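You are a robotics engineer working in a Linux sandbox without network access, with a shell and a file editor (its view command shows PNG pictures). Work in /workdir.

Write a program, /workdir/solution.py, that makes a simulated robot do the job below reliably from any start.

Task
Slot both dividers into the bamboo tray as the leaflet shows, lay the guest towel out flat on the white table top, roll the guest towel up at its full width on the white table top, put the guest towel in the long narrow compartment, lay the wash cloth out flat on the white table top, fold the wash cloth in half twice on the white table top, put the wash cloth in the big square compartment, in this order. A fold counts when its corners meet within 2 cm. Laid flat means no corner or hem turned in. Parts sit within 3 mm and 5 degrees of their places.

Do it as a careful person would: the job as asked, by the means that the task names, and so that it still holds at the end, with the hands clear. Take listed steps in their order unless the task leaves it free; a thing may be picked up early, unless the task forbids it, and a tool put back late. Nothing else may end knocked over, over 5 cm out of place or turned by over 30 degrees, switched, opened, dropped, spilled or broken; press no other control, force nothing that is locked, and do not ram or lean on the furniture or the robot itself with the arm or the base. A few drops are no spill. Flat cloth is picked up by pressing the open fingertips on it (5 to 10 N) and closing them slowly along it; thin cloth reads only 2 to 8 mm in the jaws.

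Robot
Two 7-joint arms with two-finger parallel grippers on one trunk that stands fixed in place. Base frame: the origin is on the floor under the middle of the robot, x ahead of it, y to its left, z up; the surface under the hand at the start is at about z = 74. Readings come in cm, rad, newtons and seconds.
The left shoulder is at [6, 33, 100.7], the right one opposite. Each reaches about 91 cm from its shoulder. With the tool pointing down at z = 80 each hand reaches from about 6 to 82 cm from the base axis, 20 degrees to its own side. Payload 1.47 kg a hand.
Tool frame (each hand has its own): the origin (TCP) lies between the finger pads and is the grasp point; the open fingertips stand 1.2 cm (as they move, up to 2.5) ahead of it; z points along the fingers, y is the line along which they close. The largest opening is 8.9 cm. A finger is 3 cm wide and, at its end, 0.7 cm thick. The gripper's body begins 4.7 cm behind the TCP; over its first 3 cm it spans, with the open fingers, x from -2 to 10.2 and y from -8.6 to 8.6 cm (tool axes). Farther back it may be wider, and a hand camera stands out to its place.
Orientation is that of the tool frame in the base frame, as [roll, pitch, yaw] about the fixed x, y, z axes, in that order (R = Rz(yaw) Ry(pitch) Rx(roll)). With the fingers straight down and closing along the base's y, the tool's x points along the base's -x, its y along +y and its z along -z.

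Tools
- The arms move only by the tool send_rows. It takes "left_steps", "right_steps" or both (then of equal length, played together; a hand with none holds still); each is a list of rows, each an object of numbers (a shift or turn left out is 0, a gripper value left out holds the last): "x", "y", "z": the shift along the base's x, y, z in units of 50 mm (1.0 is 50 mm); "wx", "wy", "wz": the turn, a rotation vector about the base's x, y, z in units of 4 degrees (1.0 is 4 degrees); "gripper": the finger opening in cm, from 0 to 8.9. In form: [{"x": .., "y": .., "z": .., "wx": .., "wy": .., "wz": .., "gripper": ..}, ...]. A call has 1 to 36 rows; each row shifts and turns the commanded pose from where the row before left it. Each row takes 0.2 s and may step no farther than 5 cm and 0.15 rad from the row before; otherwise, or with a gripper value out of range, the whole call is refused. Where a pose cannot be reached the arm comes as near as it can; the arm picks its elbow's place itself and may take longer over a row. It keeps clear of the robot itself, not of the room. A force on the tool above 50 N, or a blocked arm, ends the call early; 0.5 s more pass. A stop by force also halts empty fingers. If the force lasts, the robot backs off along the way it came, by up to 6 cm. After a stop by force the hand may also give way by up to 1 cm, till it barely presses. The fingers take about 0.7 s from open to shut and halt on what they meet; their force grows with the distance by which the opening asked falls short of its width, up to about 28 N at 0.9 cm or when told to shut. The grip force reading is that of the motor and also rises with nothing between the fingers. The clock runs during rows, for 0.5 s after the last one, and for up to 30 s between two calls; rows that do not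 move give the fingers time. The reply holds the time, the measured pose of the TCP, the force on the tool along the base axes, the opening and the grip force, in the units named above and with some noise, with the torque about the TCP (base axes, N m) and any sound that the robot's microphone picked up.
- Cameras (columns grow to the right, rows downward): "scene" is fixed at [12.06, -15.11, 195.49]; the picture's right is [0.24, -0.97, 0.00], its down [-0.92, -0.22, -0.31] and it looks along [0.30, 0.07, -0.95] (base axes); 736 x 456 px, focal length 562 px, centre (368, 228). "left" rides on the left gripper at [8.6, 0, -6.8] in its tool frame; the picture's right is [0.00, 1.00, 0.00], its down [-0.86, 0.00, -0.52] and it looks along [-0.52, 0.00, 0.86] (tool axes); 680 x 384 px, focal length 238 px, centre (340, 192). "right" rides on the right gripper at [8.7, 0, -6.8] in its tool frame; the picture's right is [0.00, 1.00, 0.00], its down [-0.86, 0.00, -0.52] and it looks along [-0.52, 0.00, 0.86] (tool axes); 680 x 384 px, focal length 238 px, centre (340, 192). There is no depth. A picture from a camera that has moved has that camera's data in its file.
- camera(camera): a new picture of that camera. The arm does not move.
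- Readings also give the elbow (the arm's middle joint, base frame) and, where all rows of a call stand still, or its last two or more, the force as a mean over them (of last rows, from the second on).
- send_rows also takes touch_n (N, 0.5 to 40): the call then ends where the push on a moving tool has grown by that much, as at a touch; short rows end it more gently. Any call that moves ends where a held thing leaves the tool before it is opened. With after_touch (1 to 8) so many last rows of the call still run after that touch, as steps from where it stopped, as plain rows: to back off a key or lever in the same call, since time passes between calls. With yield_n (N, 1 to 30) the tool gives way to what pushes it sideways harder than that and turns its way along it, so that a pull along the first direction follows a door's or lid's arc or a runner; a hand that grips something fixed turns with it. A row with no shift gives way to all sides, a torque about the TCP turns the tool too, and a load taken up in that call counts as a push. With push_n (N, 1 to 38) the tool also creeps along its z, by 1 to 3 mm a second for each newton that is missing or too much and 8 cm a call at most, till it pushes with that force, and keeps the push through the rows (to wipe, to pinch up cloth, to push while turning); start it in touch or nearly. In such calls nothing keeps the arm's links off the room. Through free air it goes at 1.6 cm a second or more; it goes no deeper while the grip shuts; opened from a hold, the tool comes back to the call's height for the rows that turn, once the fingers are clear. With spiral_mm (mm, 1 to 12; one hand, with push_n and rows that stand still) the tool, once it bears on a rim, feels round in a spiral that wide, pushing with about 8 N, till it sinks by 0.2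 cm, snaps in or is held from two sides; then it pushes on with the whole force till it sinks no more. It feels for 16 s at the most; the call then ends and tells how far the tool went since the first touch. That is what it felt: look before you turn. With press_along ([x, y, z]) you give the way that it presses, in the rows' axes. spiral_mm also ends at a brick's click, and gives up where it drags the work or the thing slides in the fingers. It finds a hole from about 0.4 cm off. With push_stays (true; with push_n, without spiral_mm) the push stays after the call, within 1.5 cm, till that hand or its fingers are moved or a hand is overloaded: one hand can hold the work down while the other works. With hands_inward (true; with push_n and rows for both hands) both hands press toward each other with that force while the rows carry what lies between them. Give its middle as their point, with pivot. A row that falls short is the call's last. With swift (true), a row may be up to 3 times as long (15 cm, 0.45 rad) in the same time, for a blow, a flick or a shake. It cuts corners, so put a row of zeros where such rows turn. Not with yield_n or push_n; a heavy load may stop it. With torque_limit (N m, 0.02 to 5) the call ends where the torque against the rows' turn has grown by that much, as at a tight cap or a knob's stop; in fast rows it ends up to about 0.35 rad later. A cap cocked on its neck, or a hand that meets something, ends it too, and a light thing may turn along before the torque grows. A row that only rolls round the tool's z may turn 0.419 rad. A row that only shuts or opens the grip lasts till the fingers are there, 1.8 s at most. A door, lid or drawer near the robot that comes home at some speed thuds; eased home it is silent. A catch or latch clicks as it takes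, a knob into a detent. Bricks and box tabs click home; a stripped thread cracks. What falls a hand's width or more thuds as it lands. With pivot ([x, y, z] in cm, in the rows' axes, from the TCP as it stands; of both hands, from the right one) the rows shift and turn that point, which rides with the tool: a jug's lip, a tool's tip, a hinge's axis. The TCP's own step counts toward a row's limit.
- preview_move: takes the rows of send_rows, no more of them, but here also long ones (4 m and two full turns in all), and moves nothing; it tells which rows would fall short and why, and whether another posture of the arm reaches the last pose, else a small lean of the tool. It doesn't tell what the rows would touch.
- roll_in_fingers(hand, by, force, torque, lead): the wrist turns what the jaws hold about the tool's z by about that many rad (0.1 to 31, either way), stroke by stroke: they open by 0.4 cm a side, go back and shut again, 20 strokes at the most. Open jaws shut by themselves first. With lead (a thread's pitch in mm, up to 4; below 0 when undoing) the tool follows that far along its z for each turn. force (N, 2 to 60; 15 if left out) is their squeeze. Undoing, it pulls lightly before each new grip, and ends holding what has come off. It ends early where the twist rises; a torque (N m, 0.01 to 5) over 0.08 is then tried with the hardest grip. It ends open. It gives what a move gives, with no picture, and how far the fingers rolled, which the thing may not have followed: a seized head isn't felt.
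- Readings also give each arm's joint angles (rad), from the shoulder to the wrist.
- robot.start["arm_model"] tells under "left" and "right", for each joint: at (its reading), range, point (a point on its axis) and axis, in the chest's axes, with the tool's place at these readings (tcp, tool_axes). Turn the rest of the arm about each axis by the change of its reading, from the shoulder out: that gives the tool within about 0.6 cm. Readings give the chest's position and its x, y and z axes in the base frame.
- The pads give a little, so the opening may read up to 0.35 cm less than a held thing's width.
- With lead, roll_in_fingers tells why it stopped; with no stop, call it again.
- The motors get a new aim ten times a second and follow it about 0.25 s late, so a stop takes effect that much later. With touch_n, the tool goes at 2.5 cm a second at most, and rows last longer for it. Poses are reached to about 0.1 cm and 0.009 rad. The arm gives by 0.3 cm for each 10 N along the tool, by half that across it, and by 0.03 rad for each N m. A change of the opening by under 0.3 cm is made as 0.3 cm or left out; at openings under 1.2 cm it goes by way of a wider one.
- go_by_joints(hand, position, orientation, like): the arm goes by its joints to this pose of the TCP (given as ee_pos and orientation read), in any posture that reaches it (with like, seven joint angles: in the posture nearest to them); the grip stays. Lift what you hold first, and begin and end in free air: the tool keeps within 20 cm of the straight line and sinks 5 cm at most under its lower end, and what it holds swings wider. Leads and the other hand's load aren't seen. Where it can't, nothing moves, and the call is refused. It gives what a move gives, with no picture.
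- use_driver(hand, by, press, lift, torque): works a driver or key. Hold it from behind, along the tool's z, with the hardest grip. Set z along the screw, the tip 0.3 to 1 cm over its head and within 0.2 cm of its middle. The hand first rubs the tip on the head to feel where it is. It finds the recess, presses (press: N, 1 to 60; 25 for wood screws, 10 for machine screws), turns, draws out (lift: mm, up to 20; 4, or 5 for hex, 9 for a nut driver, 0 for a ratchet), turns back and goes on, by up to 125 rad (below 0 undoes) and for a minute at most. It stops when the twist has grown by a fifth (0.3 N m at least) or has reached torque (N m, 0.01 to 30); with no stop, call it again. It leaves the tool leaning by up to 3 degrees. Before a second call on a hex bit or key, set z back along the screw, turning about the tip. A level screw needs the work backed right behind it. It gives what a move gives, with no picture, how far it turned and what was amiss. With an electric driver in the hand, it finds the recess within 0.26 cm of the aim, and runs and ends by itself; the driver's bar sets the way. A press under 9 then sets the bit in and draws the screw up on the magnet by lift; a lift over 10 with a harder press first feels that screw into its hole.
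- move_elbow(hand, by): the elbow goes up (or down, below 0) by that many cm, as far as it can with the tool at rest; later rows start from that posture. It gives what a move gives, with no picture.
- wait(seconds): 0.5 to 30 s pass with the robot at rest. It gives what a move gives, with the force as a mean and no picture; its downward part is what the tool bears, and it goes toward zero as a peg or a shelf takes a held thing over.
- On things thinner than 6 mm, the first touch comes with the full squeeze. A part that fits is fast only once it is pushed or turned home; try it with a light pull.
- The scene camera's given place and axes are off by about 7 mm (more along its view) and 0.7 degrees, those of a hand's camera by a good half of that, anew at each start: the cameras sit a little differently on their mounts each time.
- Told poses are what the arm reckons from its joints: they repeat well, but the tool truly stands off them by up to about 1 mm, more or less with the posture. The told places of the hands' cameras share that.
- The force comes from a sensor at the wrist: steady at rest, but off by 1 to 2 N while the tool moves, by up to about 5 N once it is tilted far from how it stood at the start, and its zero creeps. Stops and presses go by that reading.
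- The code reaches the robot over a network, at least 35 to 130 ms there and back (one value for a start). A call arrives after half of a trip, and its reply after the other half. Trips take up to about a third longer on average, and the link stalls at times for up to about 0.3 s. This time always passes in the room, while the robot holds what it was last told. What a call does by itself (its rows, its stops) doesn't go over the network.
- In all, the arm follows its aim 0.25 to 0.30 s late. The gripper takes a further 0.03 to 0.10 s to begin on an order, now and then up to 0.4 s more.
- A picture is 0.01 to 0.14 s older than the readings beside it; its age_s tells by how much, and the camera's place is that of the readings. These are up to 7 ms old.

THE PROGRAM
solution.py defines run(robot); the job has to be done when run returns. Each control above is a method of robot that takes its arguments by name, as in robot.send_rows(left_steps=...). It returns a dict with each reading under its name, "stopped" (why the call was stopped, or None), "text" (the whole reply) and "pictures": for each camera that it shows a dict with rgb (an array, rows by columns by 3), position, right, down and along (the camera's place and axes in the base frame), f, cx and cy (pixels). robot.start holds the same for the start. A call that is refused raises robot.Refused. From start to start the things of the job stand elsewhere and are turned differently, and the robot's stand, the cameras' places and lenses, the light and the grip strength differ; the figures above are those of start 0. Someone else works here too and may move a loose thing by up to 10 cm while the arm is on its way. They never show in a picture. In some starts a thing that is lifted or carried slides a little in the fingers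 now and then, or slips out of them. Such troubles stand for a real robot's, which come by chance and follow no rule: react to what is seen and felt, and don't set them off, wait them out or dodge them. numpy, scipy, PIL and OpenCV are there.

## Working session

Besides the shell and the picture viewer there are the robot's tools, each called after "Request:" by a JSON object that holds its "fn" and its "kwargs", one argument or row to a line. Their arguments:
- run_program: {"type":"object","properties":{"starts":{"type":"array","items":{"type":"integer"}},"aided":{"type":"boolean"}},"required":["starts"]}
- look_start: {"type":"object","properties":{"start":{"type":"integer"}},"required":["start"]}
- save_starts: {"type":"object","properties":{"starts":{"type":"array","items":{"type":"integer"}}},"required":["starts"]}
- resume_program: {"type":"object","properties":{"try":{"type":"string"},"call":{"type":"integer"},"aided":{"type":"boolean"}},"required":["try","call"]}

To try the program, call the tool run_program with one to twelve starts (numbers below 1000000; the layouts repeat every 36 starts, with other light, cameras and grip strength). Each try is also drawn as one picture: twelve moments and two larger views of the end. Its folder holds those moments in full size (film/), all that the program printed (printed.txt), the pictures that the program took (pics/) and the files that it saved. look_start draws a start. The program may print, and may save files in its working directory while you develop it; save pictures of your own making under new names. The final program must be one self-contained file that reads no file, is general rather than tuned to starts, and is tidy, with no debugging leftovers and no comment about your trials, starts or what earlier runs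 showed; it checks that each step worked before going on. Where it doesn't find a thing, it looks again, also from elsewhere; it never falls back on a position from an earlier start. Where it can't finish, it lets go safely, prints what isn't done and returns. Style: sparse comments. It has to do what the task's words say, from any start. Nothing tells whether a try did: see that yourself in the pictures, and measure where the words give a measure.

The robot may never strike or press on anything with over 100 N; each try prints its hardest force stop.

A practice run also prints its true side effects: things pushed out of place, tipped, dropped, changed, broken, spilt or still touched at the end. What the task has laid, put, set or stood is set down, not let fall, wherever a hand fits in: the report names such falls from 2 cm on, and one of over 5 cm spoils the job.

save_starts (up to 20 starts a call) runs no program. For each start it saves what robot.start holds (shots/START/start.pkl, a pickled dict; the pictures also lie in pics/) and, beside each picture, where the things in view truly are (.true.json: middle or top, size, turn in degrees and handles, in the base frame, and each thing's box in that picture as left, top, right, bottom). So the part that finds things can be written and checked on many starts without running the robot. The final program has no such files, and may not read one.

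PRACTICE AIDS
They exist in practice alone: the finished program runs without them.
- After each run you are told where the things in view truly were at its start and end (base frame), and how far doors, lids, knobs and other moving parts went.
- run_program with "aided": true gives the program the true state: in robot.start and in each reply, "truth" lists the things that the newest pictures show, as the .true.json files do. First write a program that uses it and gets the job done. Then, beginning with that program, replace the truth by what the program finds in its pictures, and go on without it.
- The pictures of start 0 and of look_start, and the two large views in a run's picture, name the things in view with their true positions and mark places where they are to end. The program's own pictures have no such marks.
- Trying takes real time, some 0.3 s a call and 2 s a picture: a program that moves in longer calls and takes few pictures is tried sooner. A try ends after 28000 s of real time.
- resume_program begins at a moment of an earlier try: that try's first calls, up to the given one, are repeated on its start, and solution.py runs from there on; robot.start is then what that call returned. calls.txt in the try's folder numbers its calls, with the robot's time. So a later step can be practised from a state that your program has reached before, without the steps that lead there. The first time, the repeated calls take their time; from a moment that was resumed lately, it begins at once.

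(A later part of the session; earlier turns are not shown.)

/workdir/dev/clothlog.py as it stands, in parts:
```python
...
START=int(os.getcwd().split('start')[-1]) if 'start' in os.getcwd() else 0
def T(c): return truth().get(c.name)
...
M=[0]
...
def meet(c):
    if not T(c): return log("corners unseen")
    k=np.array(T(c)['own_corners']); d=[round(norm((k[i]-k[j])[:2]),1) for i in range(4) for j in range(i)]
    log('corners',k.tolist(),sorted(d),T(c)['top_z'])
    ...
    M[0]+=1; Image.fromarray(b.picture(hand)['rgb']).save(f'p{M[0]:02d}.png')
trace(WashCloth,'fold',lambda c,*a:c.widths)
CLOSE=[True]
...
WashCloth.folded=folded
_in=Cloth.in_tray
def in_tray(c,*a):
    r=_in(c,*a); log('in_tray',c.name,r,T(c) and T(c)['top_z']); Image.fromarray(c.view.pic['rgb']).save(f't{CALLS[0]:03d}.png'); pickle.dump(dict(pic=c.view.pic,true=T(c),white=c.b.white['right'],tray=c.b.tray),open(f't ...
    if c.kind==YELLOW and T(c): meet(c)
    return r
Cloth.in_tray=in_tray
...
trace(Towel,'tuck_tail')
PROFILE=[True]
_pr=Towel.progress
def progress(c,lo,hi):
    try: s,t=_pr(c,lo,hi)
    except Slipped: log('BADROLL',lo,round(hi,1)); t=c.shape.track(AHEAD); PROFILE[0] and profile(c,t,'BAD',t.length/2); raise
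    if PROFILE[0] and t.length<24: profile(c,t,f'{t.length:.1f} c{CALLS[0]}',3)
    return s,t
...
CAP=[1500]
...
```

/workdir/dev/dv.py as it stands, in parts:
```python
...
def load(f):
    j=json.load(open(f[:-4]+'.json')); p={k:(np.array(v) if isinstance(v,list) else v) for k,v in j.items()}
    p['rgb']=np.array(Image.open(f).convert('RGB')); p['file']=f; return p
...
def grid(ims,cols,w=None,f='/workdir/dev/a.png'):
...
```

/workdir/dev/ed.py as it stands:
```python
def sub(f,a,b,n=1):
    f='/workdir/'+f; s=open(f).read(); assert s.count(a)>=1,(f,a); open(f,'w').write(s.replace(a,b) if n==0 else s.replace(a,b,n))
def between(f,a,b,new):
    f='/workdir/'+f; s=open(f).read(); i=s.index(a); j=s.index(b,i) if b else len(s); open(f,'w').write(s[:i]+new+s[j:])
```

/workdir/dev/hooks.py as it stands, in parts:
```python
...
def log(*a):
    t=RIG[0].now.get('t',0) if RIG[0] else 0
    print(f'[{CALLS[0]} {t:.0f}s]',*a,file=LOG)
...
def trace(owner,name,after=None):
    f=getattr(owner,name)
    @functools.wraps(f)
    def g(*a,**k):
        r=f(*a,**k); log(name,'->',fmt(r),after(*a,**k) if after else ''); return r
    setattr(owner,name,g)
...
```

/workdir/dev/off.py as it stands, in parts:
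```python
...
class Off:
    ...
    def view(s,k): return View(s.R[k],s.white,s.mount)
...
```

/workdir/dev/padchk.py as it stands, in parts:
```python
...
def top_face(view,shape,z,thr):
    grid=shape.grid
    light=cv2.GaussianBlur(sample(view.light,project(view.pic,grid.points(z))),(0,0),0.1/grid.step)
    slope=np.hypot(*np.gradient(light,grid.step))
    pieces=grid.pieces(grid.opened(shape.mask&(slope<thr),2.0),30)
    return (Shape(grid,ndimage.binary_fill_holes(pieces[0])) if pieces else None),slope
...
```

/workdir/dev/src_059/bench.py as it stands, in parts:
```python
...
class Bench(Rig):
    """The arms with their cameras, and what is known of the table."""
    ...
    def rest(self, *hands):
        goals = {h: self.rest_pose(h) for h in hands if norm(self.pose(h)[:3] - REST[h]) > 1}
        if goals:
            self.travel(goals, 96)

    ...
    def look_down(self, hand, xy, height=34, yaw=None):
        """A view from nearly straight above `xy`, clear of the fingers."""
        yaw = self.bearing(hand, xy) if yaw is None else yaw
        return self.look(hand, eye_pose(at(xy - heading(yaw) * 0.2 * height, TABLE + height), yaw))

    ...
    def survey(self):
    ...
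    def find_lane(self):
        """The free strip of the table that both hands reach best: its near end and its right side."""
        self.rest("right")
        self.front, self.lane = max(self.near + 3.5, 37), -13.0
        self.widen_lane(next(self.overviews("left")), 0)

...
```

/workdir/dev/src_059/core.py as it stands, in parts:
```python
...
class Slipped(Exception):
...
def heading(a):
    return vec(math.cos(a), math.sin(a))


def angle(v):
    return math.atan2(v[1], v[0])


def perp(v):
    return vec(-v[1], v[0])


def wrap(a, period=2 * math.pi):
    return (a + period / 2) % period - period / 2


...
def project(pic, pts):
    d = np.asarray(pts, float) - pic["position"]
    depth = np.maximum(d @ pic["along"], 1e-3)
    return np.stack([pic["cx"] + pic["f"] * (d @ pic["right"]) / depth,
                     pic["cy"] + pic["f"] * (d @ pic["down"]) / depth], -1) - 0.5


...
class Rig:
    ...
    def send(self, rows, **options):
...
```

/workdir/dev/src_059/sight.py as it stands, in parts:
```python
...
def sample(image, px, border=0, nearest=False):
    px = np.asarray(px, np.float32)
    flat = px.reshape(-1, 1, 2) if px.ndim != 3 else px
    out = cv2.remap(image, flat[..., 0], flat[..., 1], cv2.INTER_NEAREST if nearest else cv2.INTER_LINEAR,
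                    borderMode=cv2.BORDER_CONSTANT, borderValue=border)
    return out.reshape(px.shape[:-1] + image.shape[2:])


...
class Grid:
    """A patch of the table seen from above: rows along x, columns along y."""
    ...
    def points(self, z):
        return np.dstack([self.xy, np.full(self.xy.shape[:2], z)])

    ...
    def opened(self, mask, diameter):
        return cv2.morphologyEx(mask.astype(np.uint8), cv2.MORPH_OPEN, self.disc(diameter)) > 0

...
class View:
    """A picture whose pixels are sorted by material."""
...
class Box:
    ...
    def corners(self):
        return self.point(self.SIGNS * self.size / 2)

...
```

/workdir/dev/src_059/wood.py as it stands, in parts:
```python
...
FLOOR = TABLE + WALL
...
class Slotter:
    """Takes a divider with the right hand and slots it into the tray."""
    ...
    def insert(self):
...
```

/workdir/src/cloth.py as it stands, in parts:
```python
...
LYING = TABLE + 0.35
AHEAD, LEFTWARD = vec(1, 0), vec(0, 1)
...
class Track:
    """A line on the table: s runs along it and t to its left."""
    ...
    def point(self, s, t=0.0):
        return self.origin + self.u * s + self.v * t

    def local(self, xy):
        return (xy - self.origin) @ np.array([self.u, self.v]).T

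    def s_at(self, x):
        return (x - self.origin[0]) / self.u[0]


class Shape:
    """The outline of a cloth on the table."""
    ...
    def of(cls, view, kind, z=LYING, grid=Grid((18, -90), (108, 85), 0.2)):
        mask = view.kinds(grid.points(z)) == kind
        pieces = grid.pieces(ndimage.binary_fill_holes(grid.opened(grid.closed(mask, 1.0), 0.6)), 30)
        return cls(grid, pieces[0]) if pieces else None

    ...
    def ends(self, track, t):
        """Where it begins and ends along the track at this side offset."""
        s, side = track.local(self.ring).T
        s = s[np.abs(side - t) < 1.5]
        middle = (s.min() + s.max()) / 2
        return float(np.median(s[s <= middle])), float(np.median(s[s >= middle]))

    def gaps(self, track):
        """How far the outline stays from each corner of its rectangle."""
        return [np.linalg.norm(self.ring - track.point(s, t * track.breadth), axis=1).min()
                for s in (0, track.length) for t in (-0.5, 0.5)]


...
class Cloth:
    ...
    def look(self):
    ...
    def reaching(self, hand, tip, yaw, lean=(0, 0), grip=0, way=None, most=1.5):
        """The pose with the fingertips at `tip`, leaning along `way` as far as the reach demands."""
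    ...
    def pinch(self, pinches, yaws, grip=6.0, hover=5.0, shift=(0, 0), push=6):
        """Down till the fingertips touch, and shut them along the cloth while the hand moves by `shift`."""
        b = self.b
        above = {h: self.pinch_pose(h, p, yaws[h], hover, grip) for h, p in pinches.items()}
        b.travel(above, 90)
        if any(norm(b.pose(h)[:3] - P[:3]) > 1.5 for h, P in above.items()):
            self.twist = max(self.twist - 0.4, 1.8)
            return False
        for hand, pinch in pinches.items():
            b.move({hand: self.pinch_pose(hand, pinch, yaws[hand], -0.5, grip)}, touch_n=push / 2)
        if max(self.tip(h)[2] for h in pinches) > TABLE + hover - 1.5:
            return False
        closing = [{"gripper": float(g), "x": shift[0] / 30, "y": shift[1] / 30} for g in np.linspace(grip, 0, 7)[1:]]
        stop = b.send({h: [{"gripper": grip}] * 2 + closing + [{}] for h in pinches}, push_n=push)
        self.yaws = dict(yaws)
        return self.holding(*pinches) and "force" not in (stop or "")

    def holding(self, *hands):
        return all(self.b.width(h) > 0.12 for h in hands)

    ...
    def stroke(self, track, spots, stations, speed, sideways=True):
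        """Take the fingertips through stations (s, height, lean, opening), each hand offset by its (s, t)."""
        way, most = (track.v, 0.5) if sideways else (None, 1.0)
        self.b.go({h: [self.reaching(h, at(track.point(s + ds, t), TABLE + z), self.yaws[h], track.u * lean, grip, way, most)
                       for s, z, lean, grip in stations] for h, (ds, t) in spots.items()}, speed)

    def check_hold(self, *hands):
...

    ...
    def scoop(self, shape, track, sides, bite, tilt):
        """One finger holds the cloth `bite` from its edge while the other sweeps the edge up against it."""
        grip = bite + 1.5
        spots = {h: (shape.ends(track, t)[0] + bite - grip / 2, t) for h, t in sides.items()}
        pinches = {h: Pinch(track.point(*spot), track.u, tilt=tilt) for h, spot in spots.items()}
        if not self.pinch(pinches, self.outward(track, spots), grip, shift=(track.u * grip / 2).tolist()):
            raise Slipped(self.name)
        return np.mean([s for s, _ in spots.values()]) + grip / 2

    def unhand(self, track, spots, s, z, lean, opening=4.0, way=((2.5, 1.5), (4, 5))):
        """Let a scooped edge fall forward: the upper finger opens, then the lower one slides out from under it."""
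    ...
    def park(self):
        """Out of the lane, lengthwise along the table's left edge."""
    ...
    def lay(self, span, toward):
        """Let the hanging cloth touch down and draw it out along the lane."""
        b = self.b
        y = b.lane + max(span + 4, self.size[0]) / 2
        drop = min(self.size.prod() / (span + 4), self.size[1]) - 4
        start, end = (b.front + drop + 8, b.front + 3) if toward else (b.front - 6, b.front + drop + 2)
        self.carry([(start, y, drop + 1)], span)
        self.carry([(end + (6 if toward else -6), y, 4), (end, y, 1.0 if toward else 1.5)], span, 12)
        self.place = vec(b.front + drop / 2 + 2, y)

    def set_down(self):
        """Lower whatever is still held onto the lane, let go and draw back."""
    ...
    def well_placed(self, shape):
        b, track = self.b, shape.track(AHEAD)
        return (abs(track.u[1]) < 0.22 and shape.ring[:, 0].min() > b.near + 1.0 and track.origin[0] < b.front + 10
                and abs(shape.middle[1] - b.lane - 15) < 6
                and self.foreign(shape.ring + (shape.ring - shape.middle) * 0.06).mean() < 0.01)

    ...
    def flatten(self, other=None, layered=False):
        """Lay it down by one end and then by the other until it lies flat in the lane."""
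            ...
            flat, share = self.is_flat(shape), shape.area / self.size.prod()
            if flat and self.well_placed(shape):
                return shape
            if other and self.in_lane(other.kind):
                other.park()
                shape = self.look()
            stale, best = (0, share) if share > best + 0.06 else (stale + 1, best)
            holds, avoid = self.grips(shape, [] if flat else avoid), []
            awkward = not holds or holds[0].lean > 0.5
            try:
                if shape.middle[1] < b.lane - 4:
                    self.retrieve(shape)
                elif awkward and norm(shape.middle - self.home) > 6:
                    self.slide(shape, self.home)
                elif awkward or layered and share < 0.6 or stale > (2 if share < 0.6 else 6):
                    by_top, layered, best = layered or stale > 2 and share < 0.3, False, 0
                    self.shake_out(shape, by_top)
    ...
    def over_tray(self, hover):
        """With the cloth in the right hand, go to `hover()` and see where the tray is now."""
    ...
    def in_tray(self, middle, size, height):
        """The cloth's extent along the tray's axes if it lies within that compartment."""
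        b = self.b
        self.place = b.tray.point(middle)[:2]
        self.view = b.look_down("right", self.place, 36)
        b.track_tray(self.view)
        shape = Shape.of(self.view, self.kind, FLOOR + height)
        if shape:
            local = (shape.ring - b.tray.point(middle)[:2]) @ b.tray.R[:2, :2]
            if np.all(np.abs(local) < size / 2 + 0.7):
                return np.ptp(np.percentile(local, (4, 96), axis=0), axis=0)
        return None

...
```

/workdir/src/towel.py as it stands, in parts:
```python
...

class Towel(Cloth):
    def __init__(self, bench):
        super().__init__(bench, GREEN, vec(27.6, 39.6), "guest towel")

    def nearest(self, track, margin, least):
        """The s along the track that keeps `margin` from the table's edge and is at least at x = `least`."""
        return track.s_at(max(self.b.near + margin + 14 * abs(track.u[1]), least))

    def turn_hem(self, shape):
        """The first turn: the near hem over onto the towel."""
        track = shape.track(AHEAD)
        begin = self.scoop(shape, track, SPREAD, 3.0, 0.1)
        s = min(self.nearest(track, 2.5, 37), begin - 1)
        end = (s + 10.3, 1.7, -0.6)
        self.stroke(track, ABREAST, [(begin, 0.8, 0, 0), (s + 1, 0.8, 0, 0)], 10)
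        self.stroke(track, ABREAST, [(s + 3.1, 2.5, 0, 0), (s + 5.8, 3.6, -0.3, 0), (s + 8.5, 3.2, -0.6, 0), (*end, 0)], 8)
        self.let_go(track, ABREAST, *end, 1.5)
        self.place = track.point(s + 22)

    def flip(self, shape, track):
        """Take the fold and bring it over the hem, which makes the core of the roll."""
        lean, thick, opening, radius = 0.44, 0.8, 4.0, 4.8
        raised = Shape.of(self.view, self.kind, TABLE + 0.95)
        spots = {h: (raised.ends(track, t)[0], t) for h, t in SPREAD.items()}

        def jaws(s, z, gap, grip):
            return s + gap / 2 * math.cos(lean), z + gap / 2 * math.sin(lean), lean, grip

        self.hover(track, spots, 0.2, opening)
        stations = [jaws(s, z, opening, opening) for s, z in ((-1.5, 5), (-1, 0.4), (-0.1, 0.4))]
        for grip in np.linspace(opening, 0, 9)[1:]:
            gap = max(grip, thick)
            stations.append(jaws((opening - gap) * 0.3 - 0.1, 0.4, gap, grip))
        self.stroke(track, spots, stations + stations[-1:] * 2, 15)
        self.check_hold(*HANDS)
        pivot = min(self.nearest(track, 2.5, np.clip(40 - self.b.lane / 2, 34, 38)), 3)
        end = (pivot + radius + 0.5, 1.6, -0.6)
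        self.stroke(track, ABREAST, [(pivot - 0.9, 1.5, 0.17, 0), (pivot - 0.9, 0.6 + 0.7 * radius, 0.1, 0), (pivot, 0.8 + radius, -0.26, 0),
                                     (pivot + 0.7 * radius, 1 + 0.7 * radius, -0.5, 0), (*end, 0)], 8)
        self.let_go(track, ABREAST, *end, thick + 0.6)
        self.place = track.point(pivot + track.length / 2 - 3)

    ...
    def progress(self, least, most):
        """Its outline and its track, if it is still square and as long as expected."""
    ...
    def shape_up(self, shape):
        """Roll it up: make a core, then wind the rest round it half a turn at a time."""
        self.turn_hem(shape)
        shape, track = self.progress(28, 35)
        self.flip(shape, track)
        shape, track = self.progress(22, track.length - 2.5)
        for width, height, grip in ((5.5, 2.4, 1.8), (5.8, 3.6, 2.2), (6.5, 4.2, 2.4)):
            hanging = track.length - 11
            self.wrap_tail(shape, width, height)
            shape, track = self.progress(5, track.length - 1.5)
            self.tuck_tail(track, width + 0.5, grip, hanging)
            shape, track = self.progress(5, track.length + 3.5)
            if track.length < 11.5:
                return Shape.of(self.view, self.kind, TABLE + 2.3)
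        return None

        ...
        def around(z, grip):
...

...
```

View /workdir/dev/a.png

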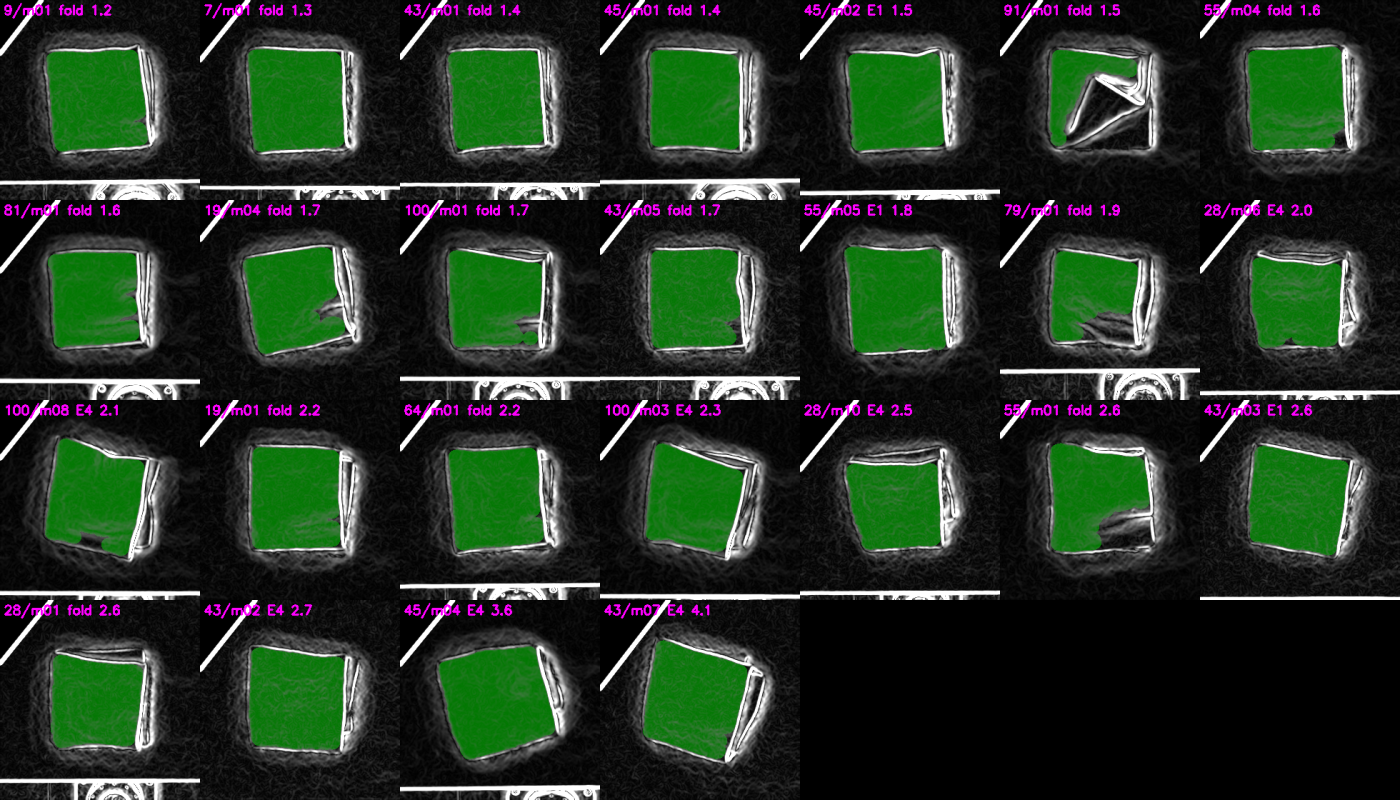

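```bash
cd /workdir && cat > src/wash.py <<'E'
from towel import *

# ---------------------------------------------------------------- the wash cloth

SQUARE = vec(5.05, -6.5, 0), vec(19.5, 20.0)
BITE = 3.5


class WashCloth(Cloth):
    SKEW, EXTRA, SIDE, GRIP = 0.8, 0.9, 4.2, -1.5

    def __init__(self, bench):
        super().__init__(bench, YELLOW, vec(27.6, 27.6), "wash cloth")

    def raise_edge(self, shape, track, sides, tilt, draw):
        """Lift the edge at the track's start half way over, drawing the cloth back by `draw` first."""
        begin = self.scoop(shape, track, sides, BITE, tilt) - draw
        self.stroke(track, {h: (0, t) for h, t in sides.items()},
                    [(begin + draw, 1.5, 0, 0), (begin + 0.8, 3.5, 0, 0), (begin + 3.6, 7, 0, 0),
                     (track.length - draw - 14.5, 9, -0.1, 0)], 8)
        self.check_hold(*sides)

    def lay_edge(self, track, goals, height):
        """Bring the held edge down so that it ends at these (s, t)."""
        spots, lean = {h: (s - BITE, t) for h, (s, t) in goals.items()}, -0.4
        self.stroke(track, spots, [(-6.3, 7.5, lean * 0.7, 0), (-2.1, 4.5, lean, 0), (0, height, lean, 0)], 8)
        self.check_hold(*spots)
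        self.unhand(track, spots, 0, height, lean, 4.5)
        self.place = track.point(np.mean([s for s, _ in goals.values()]) - 7)

    def first_fold(self, shape):
        """Near hem onto far hem, a little to the right: the second fold moves the inner layer's corner the other way."""
        b, track, sides = self.b, shape.track(AHEAD), {"left": 10.5, "right": -10.5}
        draw = max(track.length - track.s_at(max(b.near + 17.5, 51)), 0.5)
        self.raise_edge(shape, track, sides, 0.1, draw)
        b.send({h: [{}] for h in HANDS})
        seen = Shape.of(b.see("right"), self.kind, LYING, Grid.around(track.point(track.length - draw), 24, 0.15))
        if not seen:
            raise Slipped(self.name)
        ends = {h: seen.ends(track, t)[1] for h, t in sides.items()}
        across = Track(track.origin, track.v)
        shift = seen.ends(across, 2.5 - ends["right"])[0] - shape.ends(across, -2.5)[0]
        self.lay_edge(track, {h: (ends[h], t + np.clip(shift, -3, 3) - self.SKEW) for h, t in sides.items()}, 1.4)
        self.look()
        shape = Shape.of(self.view, self.kind, TABLE + 0.7)
        track = shape.track(AHEAD)
        even = abs(track.length - 13.7) < 0.7 and abs(track.breadth - 28.1) < 0.8 and max(shape.gaps(track)) < 1.4
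        return shape if even else None

    def second_fold(self, shape):
        """The left end onto the right one, held near its loose corners."""
        track = shape.track(-LEFTWARD)
        self.b.rest("right")
        self.raise_edge(shape, track, {"left": self.SIDE}, 0.14, 0)
        self.lay_edge(track, {"left": (shape.ends(track, self.SIDE)[1] + self.EXTRA, self.SIDE)}, 1.9)
        self.b.rest("left")
        self.view = self.b.look_down("right", self.place, 30, 0.9)
        return self.tidy(TABLE)

    def tidy(self, base):
        """Its outline in the last view, if it is square and its top layer ends close to the lower ones."""
        shape = Shape.of(self.view, self.kind, base + 1.6, Grid.around(self.place, 17, 0.1))
        top = shape and shape.top_face(self.view, base + 1.6)
        if not top:
            return None
        track = shape.track(LEFTWARD)
        across = Track(track.origin, track.v)
        whole, upper = shape.ends(track, -4), top.ends(track, -3.5)
        short = math.hypot(upper[0] - whole[0], top.ends(across, -4)[0] - shape.ends(across, -3)[0])
        self.measures = vec(np.ptp(whole), np.ptp(upper), upper[0] - whole[0], short, track.breadth, shape.gaps(track)[0], top.area)
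        good = (np.ptp(whole) + np.ptp(upper) < 27.9 and short < 2.4 and abs(track.breadth - 14) < 1.1
                and shape.gaps(track)[0] < 1.5 and top.area > 105)
        return shape if good else None

    def shape_up(self, shape):
        """Fold it twice. Returns its outline, or None if its corners do not meet."""
        shape = self.first_fold(shape)
        return shape and self.second_fold(shape)

    def stow(self, shape):
        """Take it by its loose edges, and let the fold touch down first and trail."""
        b, track, side = self.b, shape.track(LEFTWARD), self.GRIP

        def over(s, z, grip=0.0):
            u = heading(angle(track.u) + wrap(b.tray.yaw - angle(track.u), math.pi / 2))
            tip = at(Track(b.tray.point(SQUARE[0])[:2], u).point(s, side), FLOOR + z)
            return self.reaching("right", tip, self.yaws["right"] + wrap(angle(u) - angle(track.u)), grip=grip, way=perp(u))

        s = self.scoop(shape, track, {"right": side}, 4.5, 0.2)
        self.stroke(track, {"right": (s, side)}, [(0, 3, 0, 0), (4, 9, 0, 0), (4, 18, 0, 0)], 8)
        self.check_hold("right")
        self.over_tray(lambda: over(8, 18))
        b.go({"right": [over(8, 18), over(8, 13), over(6, 10.5), over(1, 6.5), over(-1.5, 3.8), over(-2.3, 2.0)]}, 8)
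        b.go({"right": [over(-2.5, 2.0, 1.8), over(-3.6, 2.2, 3.4), over(-4.6, 2.6, 5), over(-4.6, 2.6, 5), over(-4.8, 9, 5)]}, 4)
        return self.in_tray(*SQUARE, 2.0) is not None and self.tidy(FLOOR) is not None
E
python3 - <<'E'
import sys; sys.path.insert(0,'dev')
from ed import *
sub('src/cloth.py','''        s = s[np.abs(side - t) < 1.5]
''','''        s = s[np.abs(side - t) < max(1.5, np.abs(side - t).min() + 0.3)]
''')
sub('src/cloth.py','''    def gaps(self, track):''','''    def top_face(self, view, z):
        """The largest part of it that no edge of a layer crosses."""
        light = cv2.GaussianBlur(sample(view.light, project(view.pic, self.grid.points(z))), (0, 0), 1)
        smooth = self.mask & (np.hypot(*np.gradient(light, self.grid.step)) < 0.13)
        pieces = self.grid.pieces(self.grid.opened(smooth, 2.0), 30)
        return Shape(self.grid, ndimage.binary_fill_holes(pieces[0])) if pieces else None

    def gaps(self, track):''')
sub('src/cloth.py','''        return self.holding(*pinches) and "force" not in (stop or "")''','''        return self.holding(*pinches) and "force" not in (stop or "") and max(map(b.width, pinches)) < grip - 1.5''')
sub('src/cloth.py','''        grip = bite + 1.5
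        spots = {h: (shape.ends(track, t)[0] + bite - grip / 2, t) for h, t in sides.items()}
''','''        edges = {h: shape.ends(track, t)[0] for h, t in sides.items()}
        room = min(track.point(edges[h], t)[0] for h, t in sides.items()) - self.b.near
        grip = bite + (np.clip(room - 1.4, 0.6, 1.5) if track.u[0] > 0.7 else 1.5)
        spots = {h: (edges[h] + bite - grip / 2, t) for h, t in sides.items()}
''')
sub('src/cloth.py','shape.ring[:, 0].min() > b.near + 1.0','shape.ring[:, 0].min() > b.near + 1.8')
sub('src/cloth.py','''        start, end = (b.front + drop + 8, b.front + 3) if toward else (b.front - 6, b.front + drop + 2)''','''        start, end = (b.front + drop + 8, max(b.front + 3, b.near + 7.3)) if toward else (b.front - 6, b.front + drop + 2)''')
sub('src/cloth.py','''            awkward = not holds or''','''            if share > 0.9 and shape.track(AHEAD).breadth > self.size[0] + 6:
                holds = [hold for hold in holds if hold.hem]
            awkward = not holds or''')
sub('src/cloth.py','self.view = b.look_down("right", self.place, 36)\n        b.track_tray','self.view = b.look_down("right", self.place, 32)\n        b.track_tray')
sub('src/towel.py','''class Towel(Cloth):
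''','''class Towel(Cloth):
    FIRST, RADIUS = 10.3, 4.8

''')
sub('src/towel.py','''        end = (s + 10.3, 1.7, -0.6)
''','''        k = self.FIRST / 10.3
        end = (s + 10.3 * k, 1.7, -0.6)
''')
sub('src/towel.py','[(s + 3.1, 2.5, 0, 0), (s + 5.8, 3.6, -0.3, 0), (s + 8.5, 3.2, -0.6, 0), (*end, 0)]','[(s + 1 + 2.1 * k, 1 + 1.5 * k, 0, 0), (s + 5.8 * k, 1.2 + 2.4 * k, -0.3, 0), (s + 8.5 * k, 1.4 + 1.8 * k, -0.6, 0), (*end, 0)]')
sub('src/towel.py','0.44, 0.8, 4.0, 4.8','0.44, 0.8, 4.0, self.RADIUS')
sub('src/towel.py','self.progress(28, 35)','self.progress(28, 37)')
between('dev/clothlog.py',"trace(WashCloth,'fold'","_in=Cloth.in_tray",'''trace(WashCloth,'lay_edge',lambda c,*a:c.widths)
CLOSE=[False]
def order_of(c):
    k=np.array(T(c)['own_corners']); i=np.argsort(k[:,0]); return sorted(i[:2],key=lambda j:-k[j,1])+sorted(i[2:],key=lambda j:-k[j,1])
_f1=WashCloth.first_fold
def first_fold(c,sh):
    c.order=order_of(c) if T(c) else None; r=_f1(c,sh); s=Shape.of(c.view,c.kind,TABLE+.7); t=s.track(AHEAD); e=''
    if T(c) and c.order:
        nl,nr,fl,fr=np.array(T(c)['own_corners'])[c.order]; e=f'{(nl-fl)[:2].round(1)} {(nr-fr)[:2].round(1)}'
    log('FOLD1',r is not None,f'{t.length:.1f}x{t.breadth:.1f} gap{max(s.gaps(t)):.1f}',e); return r
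WashCloth.first_fold=first_fold
_ti=WashCloth.tidy
def tidy(c,base):
    c.measures=None; r=_ti(c,base); e=''; M[0]+=1; st=None
    s=Shape.of(c.view,c.kind,base+1.6)
    if T(c) and c.order and s:
        nl,nr,fl,fr=np.array(T(c)['own_corners'])[c.order]; st=np.array([fr,nr,nl,fl]); loc=s.track(LEFTWARD).local(st[:,:2]); loc-=loc.min(0)
        e='max %.1f s%s t%s'%(distance.pdist(loc).max(),loc[:,0].round(1),loc[:,1].round(1))
    log('TIDY' if base==TABLE else 'TRAY',r is not None,None if c.measures is None else c.measures.round(1),e)
    pickle.dump(dict(top=c.view.raw,white=c.b.white['right'],mount=c.b.mount['right'],stack=st,base=base,place=c.place),open(f'm{M[0]:02d}.pkl','wb'))
    g=Grid.around(c.place,13,.1); im=sample(c.view.pic['rgb'],project(c.view.pic,g.points(base+1.6)))[::-1,::-1].copy()
    cv2.putText(im,f'{M[0]} {r is not None} {e[:8]}',(3,16),0,.6,(0,0,255),2); Image.fromarray(im).save(f'm{M[0]:02d}.png')
    return r
WashCloth.tidy=tidy
''')
sub('dev/clothlog.py',"    if c.kind==YELLOW and T(c): meet(c)\n","")
sub('dev/clothlog.py',"if PROFILE[0] and t.length<24:","if PROFILE[0] and t.length<PROFILE[0]:")
sub('dev/clothlog.py',"PROFILE=[True]","PROFILE=[24]")
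E
cat > dev/x_two.py <<'E'
from clothlog import *
def wood(b):
    Slotter(b, LONG, "long divider").run(); Slotter(b, SHORT, "short divider").run()
def go(robot,kind,with_wood,times=9,**kw):
    b=Bench(robot); t=Towel(b); w=WashCloth(b); c,o=(t,w) if kind=='towel' else (w,t)
    for k,v in kw.items(): setattr(c,k,v)
    log('VARIANT',kw); b.survey()
    if with_wood: wood(b)
    b.find_lane(); o.park()
    for n in range(times):
        sh=c.flatten(o,n>0)
        try:
            sh=c.shape_up(sh)
            if sh and c.stow(sh) and kind=='towel': return
        except (Slipped,Blocked) as e: log('EXC',str(e)[:60]); c.set_down()
E
cat > solution.py <<'E'
import sys; sys.path[:0]=['/workdir/dev']
import clothlog
from clothlog import START,CAP,PROFILE,log,Failed
CAP[0]=680; PROFILE[0]=36
V={7:('wash',False,{}),9:('wash',False,{}),19:('wash',False,{}),28:('wash',False,{}),13:('wash',True,{}),16:('wash',True,{}),
   43:('towel',False,dict(FIRST=5.5,RADIUS=4.8)),45:('towel',False,dict(FIRST=7,RADIUS=4.8)),55:('towel',False,dict(FIRST=7,RADIUS=5.6)),
   64:('towel',False,dict(FIRST=4.5,RADIUS=4.8)),79:('towel',False,dict(FIRST=6,RADIUS=5.4)),81:('towel',False,dict(FIRST=8.3,RADIUS=5.6))}
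def run(robot):
    import x_two
    k,w,kw=V[START]
    try: x_two.go(robot,k,w,**kw)
    except Failed as e: log('FAILED',e)
E
cd /tmp && python3 -c "
import sys; sys.path[:0]=['/workdir/dev']; import x_two
from x_two import *
import glob
for f in sorted(glob.glob('/workdir/runs/060_start4*/m0[12].pkl')):
    d=pickle.load(open(f,'rb')); c=WashCloth(None); c.view=View(d['top'],d['white'],d['mount']); c.place=d['stack'][0,:2]+vec(-7,7); print(clothlog._ti(c,TABLE) is not None if 0 else sys.modules['clothlog']._ti(c,TABLE) is not None,c.measures)
"
```

```text
True [ 14.09  12.34   1.37   1.38  14.19   0.33 164.75]
False [ 15.23  12.9    1.92   1.95  13.94   0.67 171.3 ]
True [ 14.4   12.18   1.78   1.89  14.23   0.57 163.63]
True [ 14.66  12.69   1.65   1.89  14.03   0.41 167.38]
```

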